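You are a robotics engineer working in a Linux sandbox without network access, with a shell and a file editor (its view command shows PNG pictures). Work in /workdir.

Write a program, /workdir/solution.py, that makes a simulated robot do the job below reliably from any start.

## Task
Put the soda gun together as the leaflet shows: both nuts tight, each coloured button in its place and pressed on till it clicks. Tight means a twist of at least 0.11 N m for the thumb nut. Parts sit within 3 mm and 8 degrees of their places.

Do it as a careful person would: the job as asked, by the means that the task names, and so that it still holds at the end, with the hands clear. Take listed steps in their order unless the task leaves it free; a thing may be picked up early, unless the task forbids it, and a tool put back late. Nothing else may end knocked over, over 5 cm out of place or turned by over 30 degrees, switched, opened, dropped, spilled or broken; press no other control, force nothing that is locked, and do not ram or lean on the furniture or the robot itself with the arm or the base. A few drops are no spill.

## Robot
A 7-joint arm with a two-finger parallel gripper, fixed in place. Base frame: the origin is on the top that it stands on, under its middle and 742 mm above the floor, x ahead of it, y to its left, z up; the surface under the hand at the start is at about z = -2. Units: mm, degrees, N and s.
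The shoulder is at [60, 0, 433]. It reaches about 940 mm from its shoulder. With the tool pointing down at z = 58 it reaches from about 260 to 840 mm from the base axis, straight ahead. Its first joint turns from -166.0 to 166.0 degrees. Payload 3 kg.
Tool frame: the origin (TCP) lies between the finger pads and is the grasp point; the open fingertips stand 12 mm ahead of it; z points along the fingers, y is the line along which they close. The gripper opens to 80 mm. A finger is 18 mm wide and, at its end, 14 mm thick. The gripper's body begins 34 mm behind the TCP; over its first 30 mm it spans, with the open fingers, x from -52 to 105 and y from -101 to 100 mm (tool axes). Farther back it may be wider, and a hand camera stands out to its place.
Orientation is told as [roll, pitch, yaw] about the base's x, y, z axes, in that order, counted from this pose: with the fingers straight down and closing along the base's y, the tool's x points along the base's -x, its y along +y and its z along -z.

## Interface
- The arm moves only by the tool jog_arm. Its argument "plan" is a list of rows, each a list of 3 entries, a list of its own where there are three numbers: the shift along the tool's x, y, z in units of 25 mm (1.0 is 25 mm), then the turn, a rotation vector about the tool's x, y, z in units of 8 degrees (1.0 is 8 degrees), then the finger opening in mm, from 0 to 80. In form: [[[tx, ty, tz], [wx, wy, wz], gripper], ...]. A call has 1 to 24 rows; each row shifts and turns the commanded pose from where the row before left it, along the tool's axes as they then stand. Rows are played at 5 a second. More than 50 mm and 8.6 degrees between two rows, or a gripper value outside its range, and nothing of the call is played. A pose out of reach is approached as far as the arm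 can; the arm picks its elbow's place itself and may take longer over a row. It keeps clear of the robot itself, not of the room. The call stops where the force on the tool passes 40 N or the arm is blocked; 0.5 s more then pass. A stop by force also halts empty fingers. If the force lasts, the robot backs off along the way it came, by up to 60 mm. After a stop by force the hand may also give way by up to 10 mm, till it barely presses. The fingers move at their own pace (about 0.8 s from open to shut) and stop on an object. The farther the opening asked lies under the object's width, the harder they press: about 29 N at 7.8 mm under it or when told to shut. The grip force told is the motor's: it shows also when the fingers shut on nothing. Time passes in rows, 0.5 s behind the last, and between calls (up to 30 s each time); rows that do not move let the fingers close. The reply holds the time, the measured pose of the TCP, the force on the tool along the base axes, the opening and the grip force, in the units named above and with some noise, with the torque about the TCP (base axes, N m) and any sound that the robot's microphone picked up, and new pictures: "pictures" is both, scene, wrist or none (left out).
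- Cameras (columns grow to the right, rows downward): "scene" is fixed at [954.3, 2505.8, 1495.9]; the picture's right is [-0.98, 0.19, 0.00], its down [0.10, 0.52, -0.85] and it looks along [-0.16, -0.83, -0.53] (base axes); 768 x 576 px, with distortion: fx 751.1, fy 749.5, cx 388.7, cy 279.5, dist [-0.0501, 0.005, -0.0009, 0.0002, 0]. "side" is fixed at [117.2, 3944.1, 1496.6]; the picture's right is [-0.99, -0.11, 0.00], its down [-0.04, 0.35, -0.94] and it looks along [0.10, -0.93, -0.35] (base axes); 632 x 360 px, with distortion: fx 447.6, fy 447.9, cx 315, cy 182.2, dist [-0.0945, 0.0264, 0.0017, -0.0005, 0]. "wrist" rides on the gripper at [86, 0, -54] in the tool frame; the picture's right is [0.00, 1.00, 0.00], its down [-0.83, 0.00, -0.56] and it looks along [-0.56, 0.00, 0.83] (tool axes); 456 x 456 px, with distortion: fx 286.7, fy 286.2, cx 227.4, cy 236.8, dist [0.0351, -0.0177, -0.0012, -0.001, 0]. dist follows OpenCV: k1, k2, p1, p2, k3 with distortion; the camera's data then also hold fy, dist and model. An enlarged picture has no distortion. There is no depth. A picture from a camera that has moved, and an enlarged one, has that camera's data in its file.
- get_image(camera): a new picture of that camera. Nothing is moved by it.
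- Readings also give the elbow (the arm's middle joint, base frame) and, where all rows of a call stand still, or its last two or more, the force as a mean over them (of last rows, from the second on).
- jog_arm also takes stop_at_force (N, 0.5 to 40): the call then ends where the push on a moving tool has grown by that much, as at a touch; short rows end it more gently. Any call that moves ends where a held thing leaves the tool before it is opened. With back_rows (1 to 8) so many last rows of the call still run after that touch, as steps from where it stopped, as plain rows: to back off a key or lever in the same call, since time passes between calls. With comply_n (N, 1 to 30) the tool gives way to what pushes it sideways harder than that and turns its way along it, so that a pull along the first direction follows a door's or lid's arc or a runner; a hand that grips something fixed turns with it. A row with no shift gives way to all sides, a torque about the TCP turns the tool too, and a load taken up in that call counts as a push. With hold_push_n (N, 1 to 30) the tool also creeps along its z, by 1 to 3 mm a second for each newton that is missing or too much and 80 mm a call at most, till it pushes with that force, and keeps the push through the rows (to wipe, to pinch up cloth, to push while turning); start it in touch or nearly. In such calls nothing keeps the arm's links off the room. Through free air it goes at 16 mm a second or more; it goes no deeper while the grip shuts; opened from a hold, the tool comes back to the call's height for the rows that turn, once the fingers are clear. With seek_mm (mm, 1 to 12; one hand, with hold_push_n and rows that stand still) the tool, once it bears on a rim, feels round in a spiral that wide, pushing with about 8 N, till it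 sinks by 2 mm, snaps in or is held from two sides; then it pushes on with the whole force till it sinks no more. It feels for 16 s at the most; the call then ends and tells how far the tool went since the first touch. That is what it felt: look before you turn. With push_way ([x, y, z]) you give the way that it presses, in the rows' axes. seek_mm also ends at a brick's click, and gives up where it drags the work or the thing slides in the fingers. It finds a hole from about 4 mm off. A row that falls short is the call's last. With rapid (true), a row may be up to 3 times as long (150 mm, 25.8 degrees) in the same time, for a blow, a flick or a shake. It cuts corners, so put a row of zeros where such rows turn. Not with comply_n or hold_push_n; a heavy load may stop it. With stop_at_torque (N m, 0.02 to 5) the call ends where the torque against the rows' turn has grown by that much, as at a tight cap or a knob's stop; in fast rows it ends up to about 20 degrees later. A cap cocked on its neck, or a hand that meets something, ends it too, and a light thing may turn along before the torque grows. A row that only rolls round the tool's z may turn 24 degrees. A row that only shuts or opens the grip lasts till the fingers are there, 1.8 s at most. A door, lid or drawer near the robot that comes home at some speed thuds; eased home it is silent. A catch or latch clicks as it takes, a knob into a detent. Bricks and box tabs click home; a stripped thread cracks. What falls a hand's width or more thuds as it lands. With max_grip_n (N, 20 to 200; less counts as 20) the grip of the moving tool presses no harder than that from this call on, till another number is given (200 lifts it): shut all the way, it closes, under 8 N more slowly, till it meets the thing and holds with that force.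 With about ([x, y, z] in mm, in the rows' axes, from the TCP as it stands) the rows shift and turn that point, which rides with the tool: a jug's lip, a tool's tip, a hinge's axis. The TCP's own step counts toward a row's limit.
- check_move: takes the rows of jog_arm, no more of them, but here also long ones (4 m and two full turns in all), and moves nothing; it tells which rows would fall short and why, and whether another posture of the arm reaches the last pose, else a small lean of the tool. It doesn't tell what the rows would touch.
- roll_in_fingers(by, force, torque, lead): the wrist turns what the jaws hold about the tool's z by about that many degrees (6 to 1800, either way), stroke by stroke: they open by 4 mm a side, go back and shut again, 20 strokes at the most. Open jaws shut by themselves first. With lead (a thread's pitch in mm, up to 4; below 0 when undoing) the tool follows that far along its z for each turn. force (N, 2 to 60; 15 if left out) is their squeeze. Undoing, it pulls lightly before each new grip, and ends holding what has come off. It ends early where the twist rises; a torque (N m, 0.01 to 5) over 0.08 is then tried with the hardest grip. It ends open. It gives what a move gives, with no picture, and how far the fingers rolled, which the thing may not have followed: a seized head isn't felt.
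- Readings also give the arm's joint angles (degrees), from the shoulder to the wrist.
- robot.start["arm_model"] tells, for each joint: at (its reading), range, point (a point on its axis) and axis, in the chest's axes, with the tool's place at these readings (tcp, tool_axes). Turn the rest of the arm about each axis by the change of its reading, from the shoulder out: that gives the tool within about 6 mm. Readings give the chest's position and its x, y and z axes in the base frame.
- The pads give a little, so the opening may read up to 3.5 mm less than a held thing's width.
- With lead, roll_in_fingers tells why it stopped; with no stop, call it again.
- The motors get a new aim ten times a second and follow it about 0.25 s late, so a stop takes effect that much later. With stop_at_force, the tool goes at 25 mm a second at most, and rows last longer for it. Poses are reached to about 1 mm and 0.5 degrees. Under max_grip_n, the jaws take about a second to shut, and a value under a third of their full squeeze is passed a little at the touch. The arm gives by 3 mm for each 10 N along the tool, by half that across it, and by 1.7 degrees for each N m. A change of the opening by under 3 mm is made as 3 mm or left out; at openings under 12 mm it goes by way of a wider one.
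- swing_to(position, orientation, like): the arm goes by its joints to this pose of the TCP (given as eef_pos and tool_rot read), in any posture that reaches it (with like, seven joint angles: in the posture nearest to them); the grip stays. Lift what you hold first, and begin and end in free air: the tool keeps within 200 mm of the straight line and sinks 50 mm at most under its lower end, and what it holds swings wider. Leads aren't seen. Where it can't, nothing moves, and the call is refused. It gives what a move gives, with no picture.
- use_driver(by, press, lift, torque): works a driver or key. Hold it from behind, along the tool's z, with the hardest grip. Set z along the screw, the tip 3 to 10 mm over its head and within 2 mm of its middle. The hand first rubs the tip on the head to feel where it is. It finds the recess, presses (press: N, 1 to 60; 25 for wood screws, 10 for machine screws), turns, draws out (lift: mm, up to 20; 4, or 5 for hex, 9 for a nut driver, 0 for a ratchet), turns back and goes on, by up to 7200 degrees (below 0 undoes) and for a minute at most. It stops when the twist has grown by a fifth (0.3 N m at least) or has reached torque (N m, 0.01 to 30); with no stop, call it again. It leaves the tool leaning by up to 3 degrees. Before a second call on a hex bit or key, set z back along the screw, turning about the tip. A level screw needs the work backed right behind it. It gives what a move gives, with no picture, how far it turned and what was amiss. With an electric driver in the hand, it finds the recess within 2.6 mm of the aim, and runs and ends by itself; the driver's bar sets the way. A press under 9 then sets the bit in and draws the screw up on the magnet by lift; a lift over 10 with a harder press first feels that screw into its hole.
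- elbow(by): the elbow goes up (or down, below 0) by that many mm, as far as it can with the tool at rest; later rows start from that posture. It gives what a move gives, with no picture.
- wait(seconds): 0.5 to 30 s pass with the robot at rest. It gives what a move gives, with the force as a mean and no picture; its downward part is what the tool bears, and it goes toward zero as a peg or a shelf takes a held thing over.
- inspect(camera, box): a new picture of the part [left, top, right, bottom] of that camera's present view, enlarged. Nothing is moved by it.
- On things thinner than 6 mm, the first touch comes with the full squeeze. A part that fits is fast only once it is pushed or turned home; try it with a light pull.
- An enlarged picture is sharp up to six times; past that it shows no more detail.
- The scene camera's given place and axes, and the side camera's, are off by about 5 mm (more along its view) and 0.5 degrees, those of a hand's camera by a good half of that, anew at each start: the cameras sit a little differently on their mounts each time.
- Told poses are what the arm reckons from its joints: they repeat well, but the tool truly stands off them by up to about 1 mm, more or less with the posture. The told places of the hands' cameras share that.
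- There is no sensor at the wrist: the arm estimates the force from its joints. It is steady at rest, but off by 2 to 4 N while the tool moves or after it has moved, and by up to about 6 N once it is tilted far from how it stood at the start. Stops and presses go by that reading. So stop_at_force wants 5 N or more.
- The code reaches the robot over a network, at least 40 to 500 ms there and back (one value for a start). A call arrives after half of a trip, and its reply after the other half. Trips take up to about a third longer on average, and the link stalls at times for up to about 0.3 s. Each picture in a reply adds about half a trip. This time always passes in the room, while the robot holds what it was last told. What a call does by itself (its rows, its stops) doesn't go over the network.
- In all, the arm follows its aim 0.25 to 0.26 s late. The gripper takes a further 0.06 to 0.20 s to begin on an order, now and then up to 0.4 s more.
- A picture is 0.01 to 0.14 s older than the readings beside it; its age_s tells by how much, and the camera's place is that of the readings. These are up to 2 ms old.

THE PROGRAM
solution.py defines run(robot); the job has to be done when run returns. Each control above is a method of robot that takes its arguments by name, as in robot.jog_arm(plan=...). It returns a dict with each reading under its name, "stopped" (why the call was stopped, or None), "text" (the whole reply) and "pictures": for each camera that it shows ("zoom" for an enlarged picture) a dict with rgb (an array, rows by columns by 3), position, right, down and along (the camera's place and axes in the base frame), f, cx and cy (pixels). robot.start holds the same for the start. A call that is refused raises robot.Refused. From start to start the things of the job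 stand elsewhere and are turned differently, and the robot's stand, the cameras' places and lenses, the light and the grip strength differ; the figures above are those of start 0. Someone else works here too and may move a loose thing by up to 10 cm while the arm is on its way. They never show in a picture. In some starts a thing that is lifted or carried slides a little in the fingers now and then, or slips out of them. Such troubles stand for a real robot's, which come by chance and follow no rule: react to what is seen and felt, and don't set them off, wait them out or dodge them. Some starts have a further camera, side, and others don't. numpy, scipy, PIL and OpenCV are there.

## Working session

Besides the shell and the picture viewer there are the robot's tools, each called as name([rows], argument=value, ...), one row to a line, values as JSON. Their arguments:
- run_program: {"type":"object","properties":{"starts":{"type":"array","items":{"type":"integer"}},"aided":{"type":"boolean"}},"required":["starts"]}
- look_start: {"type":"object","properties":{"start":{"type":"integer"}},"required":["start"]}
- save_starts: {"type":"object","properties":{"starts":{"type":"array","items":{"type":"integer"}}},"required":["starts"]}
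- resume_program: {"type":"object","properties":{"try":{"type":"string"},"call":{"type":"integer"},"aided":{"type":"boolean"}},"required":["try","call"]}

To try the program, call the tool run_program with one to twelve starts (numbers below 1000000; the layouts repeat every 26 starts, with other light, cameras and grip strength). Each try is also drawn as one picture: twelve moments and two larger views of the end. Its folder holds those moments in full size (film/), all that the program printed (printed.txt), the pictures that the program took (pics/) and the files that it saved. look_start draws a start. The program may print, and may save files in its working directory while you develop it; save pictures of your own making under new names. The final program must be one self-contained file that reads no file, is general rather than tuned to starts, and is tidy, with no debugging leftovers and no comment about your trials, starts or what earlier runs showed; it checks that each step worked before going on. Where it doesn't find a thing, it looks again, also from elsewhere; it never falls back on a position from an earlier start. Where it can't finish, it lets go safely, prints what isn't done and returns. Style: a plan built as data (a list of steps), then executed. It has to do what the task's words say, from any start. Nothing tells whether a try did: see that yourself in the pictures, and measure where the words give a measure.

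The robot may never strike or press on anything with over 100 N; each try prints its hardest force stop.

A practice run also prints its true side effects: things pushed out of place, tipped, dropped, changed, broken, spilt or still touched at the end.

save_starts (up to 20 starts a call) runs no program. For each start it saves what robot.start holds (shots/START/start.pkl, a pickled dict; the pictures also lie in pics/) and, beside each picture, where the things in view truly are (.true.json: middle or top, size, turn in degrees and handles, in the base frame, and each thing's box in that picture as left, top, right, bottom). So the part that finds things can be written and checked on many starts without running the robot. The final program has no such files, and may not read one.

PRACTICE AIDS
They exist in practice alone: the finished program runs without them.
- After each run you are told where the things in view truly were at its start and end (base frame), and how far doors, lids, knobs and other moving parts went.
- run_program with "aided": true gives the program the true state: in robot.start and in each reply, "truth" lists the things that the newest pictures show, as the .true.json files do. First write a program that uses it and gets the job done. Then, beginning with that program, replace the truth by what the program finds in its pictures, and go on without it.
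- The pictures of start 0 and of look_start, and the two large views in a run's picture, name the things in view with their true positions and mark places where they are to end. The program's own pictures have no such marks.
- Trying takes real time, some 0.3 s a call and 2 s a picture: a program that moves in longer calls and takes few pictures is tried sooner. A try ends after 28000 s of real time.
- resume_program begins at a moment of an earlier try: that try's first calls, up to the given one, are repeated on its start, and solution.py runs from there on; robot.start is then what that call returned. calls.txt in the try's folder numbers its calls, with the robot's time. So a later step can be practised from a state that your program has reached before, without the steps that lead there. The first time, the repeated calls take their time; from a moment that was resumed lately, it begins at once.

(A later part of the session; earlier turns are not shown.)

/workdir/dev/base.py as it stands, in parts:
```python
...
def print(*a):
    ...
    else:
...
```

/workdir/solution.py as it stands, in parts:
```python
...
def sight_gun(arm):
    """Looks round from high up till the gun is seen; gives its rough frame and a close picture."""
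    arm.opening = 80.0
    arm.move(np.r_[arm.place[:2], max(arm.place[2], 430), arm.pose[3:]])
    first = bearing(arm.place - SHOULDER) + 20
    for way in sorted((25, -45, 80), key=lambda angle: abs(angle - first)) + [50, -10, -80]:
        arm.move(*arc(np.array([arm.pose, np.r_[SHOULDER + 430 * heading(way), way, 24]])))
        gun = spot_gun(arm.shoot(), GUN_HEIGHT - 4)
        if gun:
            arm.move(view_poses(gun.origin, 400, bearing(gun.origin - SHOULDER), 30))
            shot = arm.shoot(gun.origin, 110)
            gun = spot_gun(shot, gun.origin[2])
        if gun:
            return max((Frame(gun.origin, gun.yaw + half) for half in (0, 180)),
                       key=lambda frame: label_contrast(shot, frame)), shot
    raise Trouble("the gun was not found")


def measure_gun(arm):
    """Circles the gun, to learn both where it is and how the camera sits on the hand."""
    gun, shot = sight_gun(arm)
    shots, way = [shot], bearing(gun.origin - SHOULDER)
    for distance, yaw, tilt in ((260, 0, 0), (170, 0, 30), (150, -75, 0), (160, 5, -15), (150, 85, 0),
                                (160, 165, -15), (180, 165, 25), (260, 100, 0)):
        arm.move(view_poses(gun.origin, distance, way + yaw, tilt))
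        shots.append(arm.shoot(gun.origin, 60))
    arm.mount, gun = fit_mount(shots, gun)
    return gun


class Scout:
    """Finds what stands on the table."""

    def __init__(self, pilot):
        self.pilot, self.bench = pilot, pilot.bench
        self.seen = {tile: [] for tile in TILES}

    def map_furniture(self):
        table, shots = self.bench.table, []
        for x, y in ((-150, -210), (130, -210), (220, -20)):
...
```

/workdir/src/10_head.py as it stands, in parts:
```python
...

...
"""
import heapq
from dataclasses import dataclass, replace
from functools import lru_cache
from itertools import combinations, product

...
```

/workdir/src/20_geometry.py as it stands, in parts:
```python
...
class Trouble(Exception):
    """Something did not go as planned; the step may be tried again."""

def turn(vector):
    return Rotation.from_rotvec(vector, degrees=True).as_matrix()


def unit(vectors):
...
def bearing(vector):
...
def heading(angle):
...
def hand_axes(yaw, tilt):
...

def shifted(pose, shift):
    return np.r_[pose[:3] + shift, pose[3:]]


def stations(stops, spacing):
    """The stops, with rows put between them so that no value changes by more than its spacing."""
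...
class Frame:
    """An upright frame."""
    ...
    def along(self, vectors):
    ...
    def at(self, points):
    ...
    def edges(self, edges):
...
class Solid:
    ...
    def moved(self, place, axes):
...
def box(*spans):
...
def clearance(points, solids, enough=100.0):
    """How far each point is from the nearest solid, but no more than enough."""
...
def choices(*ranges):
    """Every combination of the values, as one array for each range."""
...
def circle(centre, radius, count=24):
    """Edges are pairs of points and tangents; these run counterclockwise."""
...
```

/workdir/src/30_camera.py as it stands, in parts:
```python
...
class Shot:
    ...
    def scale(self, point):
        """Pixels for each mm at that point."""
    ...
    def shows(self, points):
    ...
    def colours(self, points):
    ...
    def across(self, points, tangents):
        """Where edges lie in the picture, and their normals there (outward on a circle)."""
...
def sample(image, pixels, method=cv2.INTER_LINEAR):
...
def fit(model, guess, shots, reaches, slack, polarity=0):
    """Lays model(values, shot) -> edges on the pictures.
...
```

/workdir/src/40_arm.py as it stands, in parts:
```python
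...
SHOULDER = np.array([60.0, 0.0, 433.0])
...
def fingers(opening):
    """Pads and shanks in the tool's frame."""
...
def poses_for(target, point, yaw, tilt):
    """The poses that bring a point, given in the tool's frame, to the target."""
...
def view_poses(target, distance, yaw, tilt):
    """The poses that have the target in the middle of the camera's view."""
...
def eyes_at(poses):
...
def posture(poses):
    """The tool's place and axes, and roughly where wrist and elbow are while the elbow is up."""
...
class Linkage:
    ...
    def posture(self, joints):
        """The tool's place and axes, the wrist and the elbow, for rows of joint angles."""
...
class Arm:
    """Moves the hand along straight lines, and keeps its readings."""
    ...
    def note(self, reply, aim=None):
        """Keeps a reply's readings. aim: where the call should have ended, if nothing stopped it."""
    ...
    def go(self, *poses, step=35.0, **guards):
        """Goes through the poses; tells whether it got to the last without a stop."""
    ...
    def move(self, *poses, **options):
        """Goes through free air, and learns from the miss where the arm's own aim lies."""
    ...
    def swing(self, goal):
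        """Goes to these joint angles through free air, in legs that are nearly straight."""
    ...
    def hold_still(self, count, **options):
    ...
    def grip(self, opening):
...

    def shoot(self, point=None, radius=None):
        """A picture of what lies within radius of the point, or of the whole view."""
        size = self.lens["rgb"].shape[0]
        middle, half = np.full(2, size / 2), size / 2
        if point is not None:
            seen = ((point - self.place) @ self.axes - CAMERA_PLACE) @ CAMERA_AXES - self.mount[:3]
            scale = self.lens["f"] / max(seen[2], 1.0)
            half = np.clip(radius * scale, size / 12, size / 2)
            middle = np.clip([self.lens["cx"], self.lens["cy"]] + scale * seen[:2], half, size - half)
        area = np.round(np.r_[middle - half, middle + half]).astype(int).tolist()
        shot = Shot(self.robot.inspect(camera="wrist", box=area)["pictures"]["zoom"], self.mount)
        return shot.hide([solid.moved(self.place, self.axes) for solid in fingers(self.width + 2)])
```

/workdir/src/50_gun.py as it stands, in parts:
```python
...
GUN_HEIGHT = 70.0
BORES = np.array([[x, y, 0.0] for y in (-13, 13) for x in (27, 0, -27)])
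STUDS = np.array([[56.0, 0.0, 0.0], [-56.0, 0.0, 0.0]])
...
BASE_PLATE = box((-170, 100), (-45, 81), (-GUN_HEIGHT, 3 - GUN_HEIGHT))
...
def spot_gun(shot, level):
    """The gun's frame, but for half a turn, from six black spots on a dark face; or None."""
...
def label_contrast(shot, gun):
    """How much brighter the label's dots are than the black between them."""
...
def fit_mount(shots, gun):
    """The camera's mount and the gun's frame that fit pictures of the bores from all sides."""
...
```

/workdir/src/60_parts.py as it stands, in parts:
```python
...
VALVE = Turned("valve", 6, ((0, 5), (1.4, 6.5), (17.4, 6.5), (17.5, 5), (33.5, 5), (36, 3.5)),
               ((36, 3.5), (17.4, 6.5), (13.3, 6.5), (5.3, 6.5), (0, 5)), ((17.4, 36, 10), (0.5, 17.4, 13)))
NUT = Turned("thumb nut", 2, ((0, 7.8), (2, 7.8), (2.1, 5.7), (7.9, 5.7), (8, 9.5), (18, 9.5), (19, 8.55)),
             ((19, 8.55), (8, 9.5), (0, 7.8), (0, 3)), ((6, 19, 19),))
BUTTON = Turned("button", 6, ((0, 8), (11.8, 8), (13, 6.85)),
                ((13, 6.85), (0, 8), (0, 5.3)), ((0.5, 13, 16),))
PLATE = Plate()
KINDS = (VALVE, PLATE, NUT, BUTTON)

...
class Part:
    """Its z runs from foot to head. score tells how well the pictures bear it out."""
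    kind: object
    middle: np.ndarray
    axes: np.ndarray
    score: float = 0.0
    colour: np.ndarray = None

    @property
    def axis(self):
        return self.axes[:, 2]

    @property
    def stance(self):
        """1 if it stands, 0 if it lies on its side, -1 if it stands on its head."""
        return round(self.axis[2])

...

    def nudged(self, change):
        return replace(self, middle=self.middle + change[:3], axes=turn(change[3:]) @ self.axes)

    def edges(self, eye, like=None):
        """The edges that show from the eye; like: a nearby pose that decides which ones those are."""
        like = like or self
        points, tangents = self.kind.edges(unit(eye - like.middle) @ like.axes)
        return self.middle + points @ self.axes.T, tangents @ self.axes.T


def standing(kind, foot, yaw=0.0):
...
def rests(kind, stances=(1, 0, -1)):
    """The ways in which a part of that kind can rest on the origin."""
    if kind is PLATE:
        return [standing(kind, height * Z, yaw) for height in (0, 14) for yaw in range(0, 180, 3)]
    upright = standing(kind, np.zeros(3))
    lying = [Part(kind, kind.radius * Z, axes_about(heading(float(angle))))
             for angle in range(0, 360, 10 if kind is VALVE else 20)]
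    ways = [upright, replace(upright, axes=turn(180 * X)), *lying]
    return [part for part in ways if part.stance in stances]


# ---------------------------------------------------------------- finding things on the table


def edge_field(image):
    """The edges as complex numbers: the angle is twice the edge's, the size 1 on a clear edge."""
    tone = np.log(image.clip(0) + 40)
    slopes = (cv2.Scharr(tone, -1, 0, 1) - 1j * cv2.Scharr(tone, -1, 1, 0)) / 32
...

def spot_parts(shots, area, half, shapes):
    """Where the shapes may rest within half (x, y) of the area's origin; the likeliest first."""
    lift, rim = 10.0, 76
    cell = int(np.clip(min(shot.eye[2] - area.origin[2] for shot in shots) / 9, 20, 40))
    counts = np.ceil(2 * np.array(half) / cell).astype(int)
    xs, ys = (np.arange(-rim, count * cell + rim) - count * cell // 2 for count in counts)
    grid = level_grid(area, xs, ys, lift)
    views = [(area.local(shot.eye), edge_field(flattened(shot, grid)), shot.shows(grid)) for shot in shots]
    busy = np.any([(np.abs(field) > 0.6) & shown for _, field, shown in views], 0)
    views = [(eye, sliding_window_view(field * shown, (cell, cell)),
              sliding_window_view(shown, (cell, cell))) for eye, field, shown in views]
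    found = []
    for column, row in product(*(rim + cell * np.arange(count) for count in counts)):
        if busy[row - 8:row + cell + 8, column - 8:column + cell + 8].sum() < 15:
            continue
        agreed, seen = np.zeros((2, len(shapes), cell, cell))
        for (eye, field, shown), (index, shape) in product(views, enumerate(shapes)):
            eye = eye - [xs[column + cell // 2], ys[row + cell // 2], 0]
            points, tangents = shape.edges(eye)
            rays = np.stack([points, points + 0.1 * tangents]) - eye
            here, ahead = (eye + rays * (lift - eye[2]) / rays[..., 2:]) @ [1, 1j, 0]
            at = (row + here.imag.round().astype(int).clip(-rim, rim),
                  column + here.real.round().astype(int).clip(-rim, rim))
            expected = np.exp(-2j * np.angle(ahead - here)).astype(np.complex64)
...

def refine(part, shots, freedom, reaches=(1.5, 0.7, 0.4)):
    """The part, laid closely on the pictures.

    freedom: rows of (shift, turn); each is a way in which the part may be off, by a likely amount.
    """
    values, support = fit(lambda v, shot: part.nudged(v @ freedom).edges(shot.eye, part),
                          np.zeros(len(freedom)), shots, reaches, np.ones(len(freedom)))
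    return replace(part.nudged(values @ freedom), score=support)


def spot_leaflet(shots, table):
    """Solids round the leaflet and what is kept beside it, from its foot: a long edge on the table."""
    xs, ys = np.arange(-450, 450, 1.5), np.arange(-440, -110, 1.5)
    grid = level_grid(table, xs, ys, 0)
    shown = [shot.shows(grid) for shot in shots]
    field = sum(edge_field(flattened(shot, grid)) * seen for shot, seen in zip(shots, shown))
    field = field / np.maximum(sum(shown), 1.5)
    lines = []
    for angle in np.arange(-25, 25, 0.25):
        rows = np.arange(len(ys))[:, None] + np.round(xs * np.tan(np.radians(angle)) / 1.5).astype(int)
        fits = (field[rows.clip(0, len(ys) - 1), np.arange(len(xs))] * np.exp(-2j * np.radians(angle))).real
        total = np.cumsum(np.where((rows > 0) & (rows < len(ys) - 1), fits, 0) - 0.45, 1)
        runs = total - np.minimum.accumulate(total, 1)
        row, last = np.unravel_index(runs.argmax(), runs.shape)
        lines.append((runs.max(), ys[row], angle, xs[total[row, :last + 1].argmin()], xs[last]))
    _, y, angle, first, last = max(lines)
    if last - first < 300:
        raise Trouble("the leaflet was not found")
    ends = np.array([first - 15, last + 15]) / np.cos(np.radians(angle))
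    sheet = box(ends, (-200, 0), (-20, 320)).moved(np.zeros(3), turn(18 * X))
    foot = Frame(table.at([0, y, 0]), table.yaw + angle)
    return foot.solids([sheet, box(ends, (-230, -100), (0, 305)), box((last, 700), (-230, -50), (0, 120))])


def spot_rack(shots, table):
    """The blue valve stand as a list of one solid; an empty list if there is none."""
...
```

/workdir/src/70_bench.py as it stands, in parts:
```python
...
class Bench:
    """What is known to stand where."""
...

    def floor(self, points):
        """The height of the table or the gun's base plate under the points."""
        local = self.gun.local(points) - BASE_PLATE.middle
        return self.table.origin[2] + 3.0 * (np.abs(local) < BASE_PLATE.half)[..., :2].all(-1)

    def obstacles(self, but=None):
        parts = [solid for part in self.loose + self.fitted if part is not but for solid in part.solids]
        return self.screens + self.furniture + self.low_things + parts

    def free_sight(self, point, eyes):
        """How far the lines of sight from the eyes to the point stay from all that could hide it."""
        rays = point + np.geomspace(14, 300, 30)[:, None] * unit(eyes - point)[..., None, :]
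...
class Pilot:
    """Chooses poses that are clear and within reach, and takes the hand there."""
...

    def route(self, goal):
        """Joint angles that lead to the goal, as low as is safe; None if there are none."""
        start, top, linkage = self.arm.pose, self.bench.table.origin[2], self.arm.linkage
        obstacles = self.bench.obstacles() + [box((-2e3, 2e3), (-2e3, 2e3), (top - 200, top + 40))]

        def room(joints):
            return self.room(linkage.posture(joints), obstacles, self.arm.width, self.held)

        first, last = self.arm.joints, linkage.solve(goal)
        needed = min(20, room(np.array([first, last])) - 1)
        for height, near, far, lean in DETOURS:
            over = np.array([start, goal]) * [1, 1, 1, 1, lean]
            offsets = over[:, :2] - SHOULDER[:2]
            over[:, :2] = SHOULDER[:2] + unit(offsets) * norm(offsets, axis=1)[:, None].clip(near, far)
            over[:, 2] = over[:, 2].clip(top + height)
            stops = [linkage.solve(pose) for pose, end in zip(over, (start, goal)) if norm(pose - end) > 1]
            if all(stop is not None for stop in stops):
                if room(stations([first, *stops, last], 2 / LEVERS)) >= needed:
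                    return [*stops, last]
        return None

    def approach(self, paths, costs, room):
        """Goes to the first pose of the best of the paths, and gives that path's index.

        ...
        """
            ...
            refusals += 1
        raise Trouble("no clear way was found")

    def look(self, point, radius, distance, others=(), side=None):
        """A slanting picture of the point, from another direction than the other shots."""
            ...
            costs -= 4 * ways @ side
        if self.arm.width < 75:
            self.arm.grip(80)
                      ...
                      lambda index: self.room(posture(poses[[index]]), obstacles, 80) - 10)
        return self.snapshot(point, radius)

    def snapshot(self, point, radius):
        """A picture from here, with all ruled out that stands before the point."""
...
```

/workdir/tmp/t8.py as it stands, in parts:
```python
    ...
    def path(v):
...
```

```bash
cd /workdir && python3 - <<'EOF'
p='src/60_parts.py'; s=open(p).read()
old=s[s.index('def refine(part'):s.index('def spot_leaflet')]
new='''def slide(part, shot, slack=1.5):
    """The part, moved across the view by up to slack mm to where the picture bears it out best."""
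    points, tangents = part.edges(shot.eye)
    pixels, normals = shot.across(points, tangents)
    step, reach = shot.scale(part.middle) / 2, round(2 * slack)
    corner = pixels.min(0) - step * (reach + 2)
    cells = ((pixels - corner) / step).round().astype(int).clip(0, 600)
    grid = corner + step * np.stack(np.meshgrid(*map(np.arange, cells.max(0) + reach + 3)), -1)
    field = edge_field(sample(cv2.GaussianBlur(shot.rgb, (0, 0), max(0.45 * step, 0.5)), grid, cv2.INTER_CUBIC))
    around = sliding_window_view(field, (2 * reach + 1,) * 2)[cells[:, 1] - reach, cells[:, 0] - reach]
    shown = shot.shows(points)
    scores = np.tensordot(-shown * (normals @ [1, -1j]) ** 2, around, 1).real
    row, column = np.unravel_index(scores.argmax(), scores.shape)
    ray = unit(part.middle - shot.eye)
    shift = shot.axes[:, :2] @ [column - reach, row - reach] / 2
    return replace(part, middle=part.middle + shift - ray * (ray @ shift),
                   score=scores.max() / max(shown.sum(), 0.6 * len(points)))


def refine(part, shots, freedom, reaches=(1.5, 0.7, 0.4)):
    """The part, laid closely on the pictures.

    freedom: rows of (shift, turn); each is a way in which the part may be off, by a likely amount.
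    """
    values, _ = fit(lambda v, shot: part.nudged(v @ freedom).edges(shot.eye, part),
                    np.zeros(len(freedom)), shots, reaches, np.ones(len(freedom)))
    part = part.nudged(values @ freedom)
    return replace(part, score=np.mean([slide(part, shot).score for shot in shots]))


def recognise(shots, area, half, kinds, taken):
    """The parts of these kinds that seem to rest in the area, outside the solids that are taken."""
    found = []
    for kind in kinds:
        for guess in spot_parts(shots, area, half, rests(kind), taken)[:10]:
            if clearance(guess.middle, taken) > 2.5:
                found.append(refine(guess, shots, ON_TABLE, (2, 1)))
    return sorted(found, key=lambda part: -part.score)


def tint(colour):
    """A colour without its brightness."""
    return np.divide(colour, np.sum(colour) + 1e-6)


'''
s=s.replace(old,new)
s=s.replace('def spot_parts(shots, area, half, shapes):','def spot_parts(shots, area, half, shapes, taken):')
s=s.replace('''for _, field, shown in views], 0)
''','''for _, field, shown in views], 0)
''')
s=s.replace('''        if busy[row - 8:row + cell + 8, column - 8:column + cell + 8].sum() < 15:
            continue
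''','''        if (busy[row - 8:row + cell + 8, column - 8:column + cell + 8].sum() < 15
                or clearance(grid[row:row + cell:6, column:column + cell:6], taken).max() < shapes[0].kind.radius / 4):
            continue
''')
s=s.replace('for yaw in range(0, 180, 3)]','for yaw in range(0, 180, 4)]')
s=s.replace('''# ---------------------------------------------------------------- finding things on the table

''','''# ---------------------------------------------------------------- finding things on the table

ON_TABLE = np.diag([2, 2, 1, 0, 0, 6.0])[[0, 1, 5, 2]]
LIKELY, CERTAIN = 0.24, 0.36  # scores

''')
s=s.replace('((6, 19, 19),))','((8, 19, 19),))')
s=s.replace('''    colour: np.ndarray = None
''','''    colour: np.ndarray = None
    sunk: float = -1.0
''')
s=s.replace('''    """Its z runs from foot to head. score tells how well the pictures bear it out."""''','''    """Its z runs from foot to head.

    score: how well the pictures bear it out. sunk: the height up to which it is hidden.
    """''')
s=s.replace('''        return self.middle + points @ self.axes.T, tangents @ self.axes.T
''','''        shown = points[:, 2] > self.sunk - self.kind.height / 2
        return self.middle + points[shown] @ self.axes.T, tangents[shown] @ self.axes.T
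''')
s=s.replace('''    def nudged(self, change):''','''    def relative_to(self, place, axes):
        return self.moved(-place @ axes, axes.T)

    def nudged(self, change):''')
open(p,'w').write(s)

p='src/40_arm.py'; s=open(p).read()
s=s.replace('''        area = np.round(np.r_[middle - half, middle + half]).astype(int).tolist()
''','''        area = np.round(np.r_[middle - half, middle + half]).astype(int).tolist()
        self.note(self.robot.wait(seconds=0.5), (self.aim_place, self.aim_axes))
''')
s=s.replace('''    def shoot(self''','''    def roll(self, **options):
        """Turns what is between the fingers; tells whether that ended at the torque asked for."""
        self.note(self.robot.roll_in_fingers(**options))
        self.opening = float(np.clip(self.width, 0, 80))
        return "torque asked" in (self.reply["stopped"] or "")

    def shoot(self''')
open(p,'w').write(s)

p='src/70_bench.py'; s=open(p).read()
old=s[s.index('    def floor(self'):s.index('    def obstacles')]
new='''    def floor(self, points):
        """The height of the table or the gun's base plate under the points."""
        local = self.gun.local(points) - BASE_PLATE.middle
        return self.table.origin[2] + 3.0 * (np.abs(local) < BASE_PLATE.half)[..., :2].all(-1)

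    def missing(self):
        """The kinds of which not every part is accounted for."""
        known = [part.kind for part in self.loose + self.fitted]
        return [kind for kind in KINDS if known.count(kind) < kind.count]

'''
s=s.replace(old,new)
open(p,'w').write(s)
EOF
cat > src/80_scout.py <<'EOF'
# ---------------------------------------------------------------- looking about

TILES = [(x, y, 0) for row, y in enumerate((-150, 30, 210)) for x in (-365, -135, 95, 325)[::(-1) ** row]]
COLOURS = {"yellow": (205, 180, 45), "orange": (220, 115, 35), "blue": (45, 75, 185),
           "red": (190, 40, 35), "white": (205, 205, 205), "green": (50, 145, 80)}


def sight_gun(arm):
    """Looks round from high up till the gun is seen; gives its rough frame and a close picture."""
    def swing_to_any(poses):
        joints = next((found for found in map(arm.linkage.solve, poses) if found is not None), arm.joints)
        arm.swing(joints)

    arm.opening = 80.0
    arm.move(np.r_[arm.place[:2], max(arm.place[2], 430), arm.pose[3:]])
    first = bearing(arm.place - SHOULDER) + 20
    for way in sorted((25, -45, 80), key=lambda angle: abs(angle - first)) + [50, -10, -80]:
        swing_to_any([np.r_[SHOULDER + 430 * heading(way), way, 24]])
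        gun = spot_gun(arm.shoot(), GUN_HEIGHT - 4)
        if gun:
            swing_to_any(view_poses(gun.origin, distance, bearing(gun.origin - SHOULDER), 30)
                         for distance in (400, 460, 340))
            shot = arm.shoot(gun.origin, 110)
            gun = spot_gun(shot, gun.origin[2])
        if gun:
            return max((Frame(gun.origin, gun.yaw + half) for half in (0, 180)),
                       key=lambda frame: label_contrast(shot, frame)), shot
    raise Trouble("the gun was not found")


def measure_gun(arm):
    """Circles the gun, to learn both where it is and how the camera sits on the hand."""
    gun, shot = sight_gun(arm)
    pilot, shots, way = Pilot(arm, Bench(gun)), [shot], bearing(gun.origin - SHOULDER)
    changes = choices((0, -40, -80), (0, -15, 15), (0, -10, 10, 20))
    for view in ((260, 0, 0), (170, 0, 30), (150, -75, 0), (160, 5, -15), (150, 85, 0),
                 (160, 165, -15), (180, 165, 25), (260, 100, 0)):
        distances, yaws, tilts = (changes.T + view).T
        pilot.visit(view_poses(gun.origin, distances, way + yaws, tilts), [0.1, 0.3, 0.4] @ np.abs(changes))
        shots.append(arm.shoot(gun.origin, 60))
    arm.mount, gun = fit_mount(shots, gun)
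    return gun


class Scout:
    """Finds what stands on the table."""

    def __init__(self, pilot):
        self.pilot, self.bench = pilot, pilot.bench
        self.last_seen = []  # parts that were lost from sight, as they were last known
        self.sweeps = 0

    def map_furniture(self):
        table, shots = self.bench.table, []
        for x, y in ((-150, -210), (130, -210), (220, -20)):
            shots.append(self.pilot.look(table.at([x, y, 0]), 330, 500, side=table.along(Y) / 2))
        self.bench.furniture = spot_leaflet(shots, table)
        self.bench.low_things += spot_rack(shots, table)

    def sweep(self, points, half):
        """Pictures the table round the points from two sides; gives what may be missing parts."""
        side = heading(self.bench.table.yaw + 90 + 50 * self.sweeps)
        self.sweeps += 1
        tiles = [(point, []) for point in points]
        for way in (1, -1):
            for point, shots in tiles[::way]:
                offset = (point - SHOULDER) * [1, 1, 0]
                aim = point + 10 * Z + unit(offset) * (np.clip(norm(offset), 200, 830) - norm(offset))
                with suppress(NoWay):
                    shots.append(self.pilot.look(aim, 150, 380, shots, way * side))
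        return [part for point, shots in tiles if shots
                for part in recognise(shots, Frame(point, self.bench.table.yaw), half,
                                      self.bench.missing(), self.bench.obstacles())]

    def examine(self, guess):
        """Looks closely from two sides, and notes the part that is there; tells whether one was."""
        shots = []
        for _ in range(2):
            shots.append(self.pilot.look(guess.middle, 38 + guess.kind.radius, 165 + guess.kind.radius, shots))
        area = Frame(np.r_[guess.middle[:2], self.bench.floor(guess.middle)], 0)
        kinds = [PLATE] if guess.kind is PLATE else [VALVE, NUT, BUTTON]
        for part in recognise(shots, area, (20, 20), kinds, self.bench.obstacles())[:1]:
            if part.score > CERTAIN and part.kind in self.bench.missing():
                spots = circle(part.middle, 3, 8)[0]
                colour = np.median([shot.colours(spots) for shot in shots], (0, 1))
                self.bench.loose.append(replace(part, colour=colour))
                return True
        return False

    def follow_up(self, guesses):
        """Examines the likeliest guesses, till several in a row have come to nothing."""
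        misses = 0
        for guess in sorted(guesses, key=lambda part: -part.score):
            if (misses < 5 and guess.score > LIKELY and guess.kind in self.bench.missing()
                    and clearance(guess.middle, self.bench.obstacles()) > 0):
                misses += 1
                with suppress(NoWay):
                    misses *= not self.examine(guess)

    def take_stock(self):
        """Searches for the parts that are missing: where they were, round there, then everywhere."""
        table, lost, self.last_seen = self.bench.table, self.last_seen, []
        self.follow_up(lost)
        nearby = [np.r_[part.middle[:2], table.origin[2]] for part in lost]
        for points, half in ((nearby, (130, 130)), *[(table.at(TILES), (118, 93))] * 2):
            if self.bench.missing() and len(points):
                self.follow_up(self.sweep(points, half))

    def lose(self, part):
        """Notes that the part is no longer where it was thought to be."""
        if part in self.bench.loose:
            self.bench.loose.remove(part)
        middle = np.r_[part.middle[:2], self.bench.floor(part.middle) + 10]
        self.last_seen.append(replace(part, middle=middle, score=1.0))

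    def find(self, kind, colour):
        """The loose parts of that kind; of buttons, the one of that colour."""
        self.take_stock()
        parts = [part for part in self.bench.loose if part.kind is kind]
        if colour and parts:
            buttons = parts + [part for part in self.bench.fitted if part.kind is kind]
            gaps = [[norm(tint(part.colour) - tint(rgb)) ** 2 for rgb in COLOURS.values()] for part in buttons]
            parts = [buttons[index] for index, name in zip(*linear_sum_assignment(gaps))
                     if list(COLOURS)[name] == colour and buttons[index] in parts]
        if not parts:
            raise Trouble(f"the {kind.name} was not found")
        return parts


EOF
cat > src/85_handler.py <<'EOF'
# ---------------------------------------------------------------- picking up and putting down

GRIP_TILTS = (0, 15, -15, 28, -28, 38, 45, 52)
REST_TILTS = (-28, 55)  # at which the hand can set a part on the table
WAYS_OUT = np.array([(0, 25), (22, 22), (35, 4)])  # first backward and upward by these, then straight up
LIFT = 55.0
TOUCH = 7.0


def upright_tilt(axis):
    """The hand's tilt at which an axis, given in the tool's frame, points up."""
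    return np.degrees(np.arctan2(axis[..., 0], -axis[..., 2]))


def rest_tilt(axis):
    """The tilt that stands a held part upright, or that lays it down if it is held head down."""
    tilt = upright_tilt(axis)
    return np.where(np.abs(tilt) > 100, tilt - 90 * np.sign(tilt), tilt)


def grips(part):
    """All ways to take the part: the paths down to it, the openings for them, and their costs."""
    kind = part.kind
    lengthwise = bearing(part.axes[:, 0] if kind is PLATE else part.axis)
    turns = range(0, 360, 10 if part.stance and kind is not PLATE else 180)
    hold, yaws, tilts, aside, way, margin = choices(range(len(kind.holds)), lengthwise + turns, GRIP_TILTS,
                                                    (0, -5, 5), range(len(WAYS_OUT)), (18, 7))
    low, high, width = np.array(kind.holds)[hold.astype(int)].T
    if part.stance:
        tips = part.at((low + 2.5 if part.stance > 0 else high - 2.5)[:, None])
    else:
        tips = part.at((0.4 * low + 0.6 * high)[:, None]) + (2 - kind.radius) * Z
    axes = hand_axes(yaws, tilts)
    pads = tips + np.outer(9 * np.abs(axes[:, 2]).sum(1), Z) + aside[:, None] * heading(yaws)
    backward, upward = WAYS_OUT[way.astype(int)].T
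    back = (backward * np.sign(tilts + 1))[:, None] * heading(yaws)
    poses = poses_for(pads, 3 * Z, yaws, tilts)
    paths = np.stack([shifted(poses, back + LIFT * Z), shifted(poses, back + np.outer(upward, Z)), poses], 1)
    later = rest_tilt(part.axis @ axes)
    costs = (4 * hold + np.abs(tilts) / 8 + np.abs(aside) / 2 + 1.5 * way + 1.5 * (margin < 10)
             + np.abs(later - later.clip(*REST_TILTS)) / 2
             + 12 * (part.stance < 1) * (np.abs(later - tilts) < 45))
    return paths, width + margin, costs


class Handler:
    """Takes parts from the table, and lowers them on to things."""

    def __init__(self, pilot, scout):
        self.pilot, self.scout, self.arm, self.bench = pilot, scout, pilot.arm, pilot.bench
        self.way_out = []  # poses that lead back into free air

    def pick(self, part):
        """Takes the part, after a last look at it from above the grip."""
        arm, pilot = self.arm, self.pilot
        paths, openings, costs = grips(part)
        hidden = self.bench.free_sight(part.middle, eyes_at(paths[:, 0])) < 6
        obstacles = self.bench.obstacles(but=part)

        def room(index):
            load = part.relative_to(paths[index, -1, :3], hand_axes(*paths[index, -1, 3:]))
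            return pilot.room_along(paths[index], obstacles, openings[index], load)

        arm.open_wide()
        index = pilot.approach(paths, costs + 3 * hidden, room)
        seen = part if hidden[index] else self.look_again(part)
        self.bench.loose.remove(part)
        hover, near, pose = shifted(paths[index], seen.middle - part.middle)
        self.way_out = [near, hover]
        try:
            arm.grip(openings[index])
            arm.move(near, shifted(pose, 3 * unit(near - pose)[:3]), stop_at_force=12)
            arm.move(pose, step=1.5, stop_at_force=12)
            held = seen.relative_to(arm.place, arm.axes)
            arm.grip(0)
            if not any(-4 < arm.width - width < 1.5 for _, _, width in part.kind.holds):
                raise Trouble(f"the fingers missed the {part.kind.name}")
        except Trouble:
            self.scout.lose(seen)
            arm.grip(openings[index])
            raise
        pilot.held = held.nudged(np.r_[-held.middle[1] * Y, 0, 0, 0])
        if part.kind is PLATE:
            self.bench.low_things.append(PLATE_REST.moved(part.middle, part.axes))
        self.back_out()

    def look_again(self, part):
        """The part as it is seen from here; it is given up as lost if it has gone."""
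        shot = self.pilot.snapshot(part.middle, 22 + part.kind.radius)
        seen = refine(part, [shot], ON_TABLE[:3], (2.5, 1.2, 0.5))
        if seen.score < CERTAIN - 0.06 or norm(seen.middle - part.middle) > 3:
            self.scout.lose(part)
            raise Trouble(f"the {part.kind.name} is no longer where it was")
        return seen

    def check_grip(self):
        """Looks how the held part sits between the fingers."""
        arm = self.arm
        part = self.pilot.held.moved(arm.place, arm.axes)
        shot = arm.shoot(part.middle, 20 + part.kind.radius)
        closing, still = arm.axes[:, 1], np.zeros(3)
        leaning = [slide(part.nudged(np.r_[still, lean * closing]), shot, 12) for lean in range(-40, 41, 8)]
        slid = max(leaning, key=lambda option: option.score)
        freedom = np.array([np.r_[np.cross(closing, Z), still], np.r_[closing / 2, still],
                            np.r_[still, 2 * closing], np.r_[2 * Z, still]])
        seen = refine(part, [shot], freedom[:3])
        if slid.score > seen.score + 0.05 or norm(seen.middle - part.middle) > 2:
            seen = refine(slid, [shot], freedom)
        if seen.score < LIKELY:
            raise Trouble(f"the {part.kind.name} does not sit well in the fingers")
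        self.pilot.held = seen.relative_to(arm.place, arm.axes)

    def carry(self, targets, yaws, tilt, opening, costs=0):
        """Brings the held part's middle above the best of the targets, and gives that target."""
        held, obstacles = self.pilot.held, self.bench.obstacles()
        poses = poses_for(targets, held.middle, yaws, np.full(len(yaws), tilt))
        paths = np.stack([shifted(poses, LIFT * Z), poses], 1)
        return targets[self.pilot.approach(
            paths, costs, lambda index: self.pilot.room_along(paths[index], obstacles, opening))]

    def lower(self, target, tilt, free, depth):
        """Lowers the held part: quickly till it is free mm above the target, then feeling its way."""
        arm = self.arm
        pose = poses_for(target, self.pilot.held.middle, bearing(arm.aim_axes[:, 1]) - 90, tilt)
        self.way_out = [shifted(pose, LIFT * Z)]
        arm.move(shifted(pose, (free + 15) * Z), shifted(pose, (free + 2) * Z), step=12)
        arm.move(shifted(pose, free * Z), step=1.5)
        arm.go(shifted(pose, (free - depth) * Z), step=1.2, stop_at_force=TOUCH)

    def height_above(self, target):
        return (self.arm.place + self.arm.axes @ self.pilot.held.middle - target)[2]

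    def feel_in(self):
        """Feels round for the seat, with a part that bears on its rim."""
        self.arm.hold_still(3, hold_push_n=8, seek_mm=4, push_way=(-Z @ self.arm.axes).tolist())
        self.way_out = [shifted(self.arm.pose, (LIFT - 10) * Z)]

    def let_go(self, opening):
        self.arm.grip(opening)
        self.pilot.held = None
        self.back_out()

    def back_out(self):
        way_out, self.way_out = self.way_out, []
        if way_out:
            self.arm.move(*way_out, step=12)

    def set_down(self):
        """Puts the held part on a free spot of the table, from where it can be taken anew."""
        held, table = self.pilot.held, self.bench.table
        tilt = rest_tilt(held.axis).clip(*REST_TILTS)
        upward = (hand_axes(0, tilt) @ held.axis)[2]
        height = abs(upward) * held.kind.height / 2 + np.sqrt(max(1 - upward ** 2, 0)) * held.kind.radius
        xs, ys, yaws = choices(range(-360, 361, 30), range(-150, 241, 30), range(0, 360, 45))
        spots = table.at(np.c_[xs, ys, np.full(len(xs), height)])
        free = clearance(spots, self.bench.obstacles(), 200) - held.kind.radius
        costs = ((80 - free).clip(0) / 8 + np.hypot(xs, ys) / 200
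                 + np.abs(norm((spots - SHOULDER)[:, :2], axis=1) - 480) / 100)
        opening = self.arm.width + 20
        spot = self.carry(spots, yaws, tilt, opening, np.where(free > 25, costs, np.inf))
        self.lower(spot, tilt, 10, 14)
        self.scout.lose(replace(held, middle=spot))
        self.let_go(opening)

    def recover(self):
        """Gets the hand back into free air, and empties it."""
        self.arm.hold_still(2)
        if self.pilot.held and self.arm.width < 4:
            self.scout.lose(self.pilot.held.moved(self.arm.place, self.arm.axes))
            self.pilot.held = None
        self.back_out()
        if self.pilot.held:
            with suppress(Trouble):
                self.check_grip()
            self.set_down()


EOF
cat > src/90_fitter.py <<'EOF'
# ---------------------------------------------------------------- putting the gun together

TIGHT = 0.2  # N m
PRESS = 33.0
TRIES = 7


@dataclass(frozen=True)
class Fitting:
    """How a kind of part goes on. Heights are counted from where the part ends up.

    entry: where it first meets the gun. release: down to where the fingers take it.
    caught: below which it is surely in or on its seat. rest: the most that is left once it is let go.
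    """
    entry: float
    release: float
    caught: float
    rest: float
    opening: float


FITTINGS = {VALVE: Fitting(18, 8, 14, 3, 18), PLATE: Fitting(18, -2, 6, 2.5, 68),
            NUT: Fitting(9, 2, 7.6, 8.2, 27), BUTTON: Fitting(8, 0, 5, 4.5, 22)}


@dataclass(frozen=True)
class Seat:
    """Where the foot of a part ends up, in the gun's frame."""
    kind: object
    foot: tuple
    colour: str = None


class Fitter:
    """The actions that the plan is made of. Each raises Trouble unless it is seen to have worked."""

    def __init__(self, robot):
        self.arm = Arm(robot)
        self.bench = self.pilot = self.scout = self.handler = None
        self.offered = {}  # the part that was last brought to each seat

    def find_gun(self):
        self.bench = Bench(measure_gun(self.arm))
        self.pilot = Pilot(self.arm, self.bench)
        self.scout = Scout(self.pilot)
        self.handler = Handler(self.pilot, self.scout)
        self.scout.map_furniture()

    def seated(self, seat):
        """The part as it is to end up."""
        return standing(seat.kind, self.bench.gun.at(seat.foot), self.bench.gun.yaw)

    def sits(self, seat, within):
        """Whether a part is seen on the seat, no more than so many mm too high."""
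        part = replace(self.seated(seat), sunk=seat.kind.height - 12)
        radius = 18 + seat.kind.radius

        def seen_in(shots):
            freedom = np.diag([0.5, 0.5, 3, 0, 0, 0])[:3] if len(shots) > 1 else np.array(
                [np.r_[shots[0].axes[:, 0], 0, 0, 0], np.r_[3 * Z, 0, 0, 0]])
            seen = max((refine(part.moved(lift * Z, np.eye(3)), shots, freedom) for lift in (0, 3, 6, 9)),
                       key=lambda option: option.score)
            miss = seen.middle - part.middle
            return seen.score > CERTAIN and norm(miss[:2]) < 2 and -2.5 < miss[2] < within

        if seen_in([self.pilot.snapshot(part.middle, radius)]):
            return True
        first = self.pilot.look(part.at(seat.kind.height), radius, 170)
        return seen_in([first, self.pilot.look(part.at(seat.kind.height), radius, 170, [first])])

    def fetch(self, seat):
        """Takes a part for the seat, the one with most room round it first."""
        parts = self.scout.find(seat.kind, seat.colour)
        for part in sorted(parts, key=lambda one: -clearance(one.middle + 15 * Z, self.bench.obstacles(one))):
            with suppress(NoWay):
                return self.handler.pick(part)
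        self.scout.lose(part)
        raise Trouble(f"the {seat.kind.name} cannot be reached")

    def offer(self, seat):
        """Lowers the held part on to its seat, and lets it go once it has caught."""
        handler, pilot, fitting = self.handler, self.pilot, FITTINGS[seat.kind]
        target = self.seated(seat).middle
        yaws = self.bench.gun.yaw + np.arange(0, 360, 180 if seat.kind is PLATE else 7.5)
        handler.carry(np.tile(target + max(fitting.release, 0) * Z, (len(yaws), 1)), yaws,
                      upright_tilt(pilot.held.axis), fitting.opening)
        handler.check_grip()
        tilt = upright_tilt(pilot.held.axis)
        if abs(tilt - self.arm.pose[4]) > 12:
            raise Trouble(f"the {seat.kind.name} has turned in the fingers")
        self.offered[seat] = pilot.held
        handler.lower(target, tilt, fitting.entry + 4, fitting.entry + 4 - fitting.release)
        if handler.height_above(target) > fitting.caught:
            handler.feel_in()
        if handler.height_above(target) > fitting.caught:
            raise Trouble(f"the {seat.kind.name} did not go on")
        handler.let_go(fitting.opening)

    def put_on(self, seat):
        """Fetches a part and puts it on its seat."""
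        rest = FITTINGS[seat.kind].rest
        if seat not in self.offered or not self.sits(seat, rest):
            self.fetch(seat)
            self.offer(seat)
            if not self.sits(seat, rest):
                self.scout.lose(self.seated(seat))
                raise Trouble(f"the {seat.kind.name} is not on its seat")
        self.bench.fitted.append(replace(self.seated(seat), colour=self.offered[seat].colour))

    def reach_down(self, tips, opening):
        """Brings the upright fingers' tips down to that point, and gives their pose."""
        self.arm.grip(opening)
        yaws = self.arm.pose[3] + np.arange(0, 360, 15)
        poses = poses_for(tips, 12 * Z, yaws, 0 * yaws)
        paths = np.stack([shifted(poses, 45 * Z), poses], 1)
        solids = self.bench.screens + self.bench.furniture
        hover, pose = paths[self.pilot.approach(
            paths, 0, lambda index: self.pilot.room_along(paths[index], solids, opening))]
        self.handler.way_out = [hover]
        self.arm.move(shifted(pose, 14 * Z), step=12)
        self.arm.move(pose, step=3, stop_at_force=12)
        return pose

    def tighten(self, seat):
        """Runs the nut down its stud, till the twist has twice in a row risen to the mark."""
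        pose = self.reach_down(self.seated(seat).at(14.3), 32)
        firm = 0
        for _ in range(8):
            firm = firm + 1 if self.arm.roll(by=900, lead=0.1, torque=TIGHT) else 0
            pose = np.r_[pose[:3], self.arm.pose[3], 0]
            self.handler.way_out = [shifted(pose, 45 * Z)]
            if firm == 2:
                break
            self.arm.move(pose, step=2)
        self.handler.back_out()
        if firm < 2 or not self.sits(seat, 1.8):
            raise Trouble("the nut is not down tight")

    def press(self, seat):
        """Presses the button on with the shut fingers, and listens for its click."""
        self.arm.heard = ""
        pose = self.reach_down(self.seated(seat).at(BUTTON.height + 6), 0)
        self.arm.go(shifted(pose, -20 * Z), step=1, stop_at_force=PRESS)
        self.handler.back_out()
        clicked = "snap" in self.arm.heard or "click" in self.arm.heard
        if not self.sits(seat, 2.5 if clicked else 0.8):
            raise Trouble("the button has not clicked home")

    def stand_clear(self):
        self.pilot.look(self.bench.gun.origin, 100, 330)

    def recover(self):
        if self.handler:
            self.handler.recover()


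@dataclass(frozen=True)
class Step:
    name: str
    action: object
    arguments: tuple = ()


def make_plan():
    """The leaflet's steps, in its order."""
    valves = [Seat(VALVE, tuple(bore - 18 * Z)) for bore in BORES]
    nuts = [Seat(NUT, tuple(stud + 6 * Z)) for stud in STUDS]
    buttons = [Seat(BUTTON, tuple(bore + 10 * Z), colour) for bore, colour in zip(BORES, COLOURS)]
    plan = [Step("find the gun", Fitter.find_gun)]
    for number, seat in enumerate(valves, 1):
        plan += [Step(f"put in valve {number}", Fitter.put_on, (seat,))]
    plan += [Step("put on the button plate", Fitter.put_on, (Seat(PLATE, (0, 0, 0)),))]
    for number, seat in enumerate(nuts, 1):
        plan += [Step(f"put on thumb nut {number}", Fitter.put_on, (seat,)),
                 Step(f"tighten thumb nut {number}", Fitter.tighten, (seat,))]
    for seat in buttons:
        plan += [Step(f"put on the {seat.colour} button", Fitter.put_on, (seat,)),
                 Step(f"press the {seat.colour} button home", Fitter.press, (seat,))]
    return plan + [Step("take the hand away", Fitter.stand_clear)]


def carry_out(step, fitter, setbacks):
    """Tries the step several times, and tells whether it was done."""
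    for _ in range(TRIES):
        try:
            step.action(fitter, *step.arguments)
            return True
        except setbacks as setback:
            print(f"{step.name}: {setback}")
        for _ in range(3):
            with suppress(*setbacks):
                fitter.recover()
                break
    return False


def run(robot):
    fitter, plan = Fitter(robot), make_plan()
    for index, step in enumerate(plan):
        if not carry_out(step, fitter, (Trouble, robot.Refused)):
            print("Not done: " + "; ".join(left.name for left in plan[index:]))
            return
    print("The soda gun is put together.")
EOF
python3 - <<'EOF'
p='/workdir/src/20_geometry.py'; s=open(p).read()
s=s.replace('''def turn(vector):''','''class NoWay(Trouble):
    """No clear path was found; the arm has not moved."""


def turn(vector):''',1)
s=s.replace('''def shifted(pose, shift):
    return np.r_[pose[:3] + shift, pose[3:]]''','''def shifted(poses, shift):
    return np.concatenate([poses[..., :3] + shift, poses[..., 3:]], -1)''')
open(p,'w').write(s)
p='/workdir/src/10_head.py'; s=open(p).read()
s=s.replace('import heapq\n','import heapq\nfrom contextlib import suppress\n')
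open(p,'w').write(s)
p='/workdir/src/40_arm.py'; s=open(p).read()
s=s.replace('''    def roll(self''','''    def open_wide(self):
        if self.width < 75:
            self.grip(80)

    def roll(self''')
open(p,'w').write(s)
p='/workdir/src/60_parts.py'; s=open(p).read()
s=s.replace('KINDS = (','PLATE_REST = box((-55, 55), (-36, 36), (-20, -3))\nKINDS = (')
open(p,'w').write(s)
p='/workdir/src/70_bench.py'; s=open(p).read()
s=s.replace('raise Trouble("no clear way was found")','raise NoWay("no clear way was found")')
s=s.replace('''    def route(self, goal):''','''    def room_along(self, path, *conditions):
        """The same along straight lines through poses, of which the last is likely the tightest."""
        at_end = self.room(posture(path[-1:]), *conditions)
        return at_end if at_end < 0.5 else self.room(posture(stations(path, 9)), *conditions)

    def route(self, goal):''')
old=s[s.index('        if self.arm.width < 75:'):s.index('        return self.snapshot(point, radius)')]
s=s.replace(old,'''        self.visit(poses, costs)
''')
s=s.replace('''    def look(self, point''','''    def visit(self, poses, costs):
        """Takes the open hand to the best of the poses that are well above the table."""
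        obstacles, top = self.bench.obstacles(), self.bench.table.origin[2]
        self.arm.open_wide()
        self.approach(poses[:, None], np.where(poses[:, 2] > top + 70, costs, np.inf),
                      lambda index: self.room(posture(poses[[index]]), obstacles, 80) - 10)

    def look(self, point''')
open(p,'w').write(s)
EOF
ls shots/3 shots/3/pics; python3 -c "
import json;d=json.load(open('/workdir/shots/3/pics/000_scene.true.json'));print(str(d)[:900])"; sed -n 1,30p dev/e6.py
```

```text
shots/3:
pics
start.pkl

shots/3/pics:
000_scene.json
000_scene.png
000_scene.true.json
000_side.json
000_side.png
000_side.true.json
000_wrist.json
000_wrist.png
000_wrist.true.json
{'time_s': 0.0, 'things': [{'name': 'valve', 'centre': [304.0, 123.0, 20.0], 'size': [13.0, 13.0, 36.0], 'yaw': 88.0, 'tilt': 0, 'foot_top_z': [2.0, 38.0]}, {'name': 'valve', 'centre': [399.0, 287.0, 17.0], 'size': [13.0, 13.0, 36.0], 'yaw': 96.0, 'tilt': 0, 'foot_top_z': [-1.0, 35.0]}, {'name': 'valve', 'centre': [229.0, 178.0, 17.0], 'size': [13.0, 13.0, 36.0], 'yaw': -87.0, 'tilt': 0, 'foot_top_z': [-1.0, 35.0]}, {'name': 'valve', 'centre': [413.0, 327.0, 17.0], 'size': [13.0, 13.0, 36.0], 'yaw': -105.0, 'tilt': 0, 'foot_top_z': [-1.0, 35.0]}, {'name': 'valve', 'centre': [294.0, 206.0, 20.0], 'size': [13.0, 13.0, 36.0], 'yaw': -53.0, 'tilt': 0, 'foot_top_z': [2.0, 38.0]}, {'name': 'valve', 'centre': [82.0, 344.0, 17.0], 'size': [13.0, 13.0, 36.0], 'yaw': 131.0, 'tilt': 0, 'foot_top_z': [-1.0, 35.0]}, {'name': 'button plate', 'centre': [212.0, 304.0, 17.0], 'size': [136.0, 52.0, 6.0], 
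def run(robot):
    robot,arm=setup(robot)
    gun=Frame(np.array(GO),GY); arm.mount=np.array(MO)
    try:
        pick(arm,np.array([694.,355]),24,64,70)
        TAG[0]='held'; arm.shoot()
        t=gun.origin; y=gun.yaw
        over(arm,t,y); arm.move(np.r_[t+[0,0,13+18+5],y,0]); TAG[0]='above'; arm.shoot()
        dbg('PLATE')
        arm.go(np.r_[t+[0,0,10],y,0],step=2,stop_at_force=10)
        TAG[0]='in'; arm.shoot()
        arm.grip(70); arm.move(np.r_[t+[0,0,70],y,0]); TAG[0]='after'; arm.shoot()
        for xy,s in (((346,393),STUDS[0]),((371,10),STUDS[1])):
            pick(arm,np.array(xy,float),-2+25.5,90,34)
            t=gun.at(s); y=gun.yaw
            over(arm,t,y); arm.move(np.r_[t+[0,0,15+25.5+5],y,0]); TAG[0]='above'; arm.shoot(t+[0,0,20],40)
            dbg('NUT',t)
            arm.go(np.r_[t+[0,0,28],y,0],step=1.5,stop_at_force=7)
            TAG[0]='in'; arm.shoot(t+[0,0,20],40)
            for k in range(4):
                r=robot.roll_in_fingers(by=900,lead=0.8,torque=0.2); arm.note(r); dbg(r['text'])
                TAG[0]='roll'; arm.shoot(t+[0,0,20],40)
                dbg([x for x in LOG[-1]['truth'] if x['name']=='thumb nut'])
                if r['stopped']: break
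            arm.opening=30
            arm.move(shifted(arm.pose,[0,0,50])); TAG[0]='after'; arm.shoot(t+[0,0,20],40)
    except Exception as e:
        import traceback; dbg(traceback.format_exc()); print('FAIL',e)
    save(mount=arm.mount,gun=(gun.origin,gun.yaw))
```

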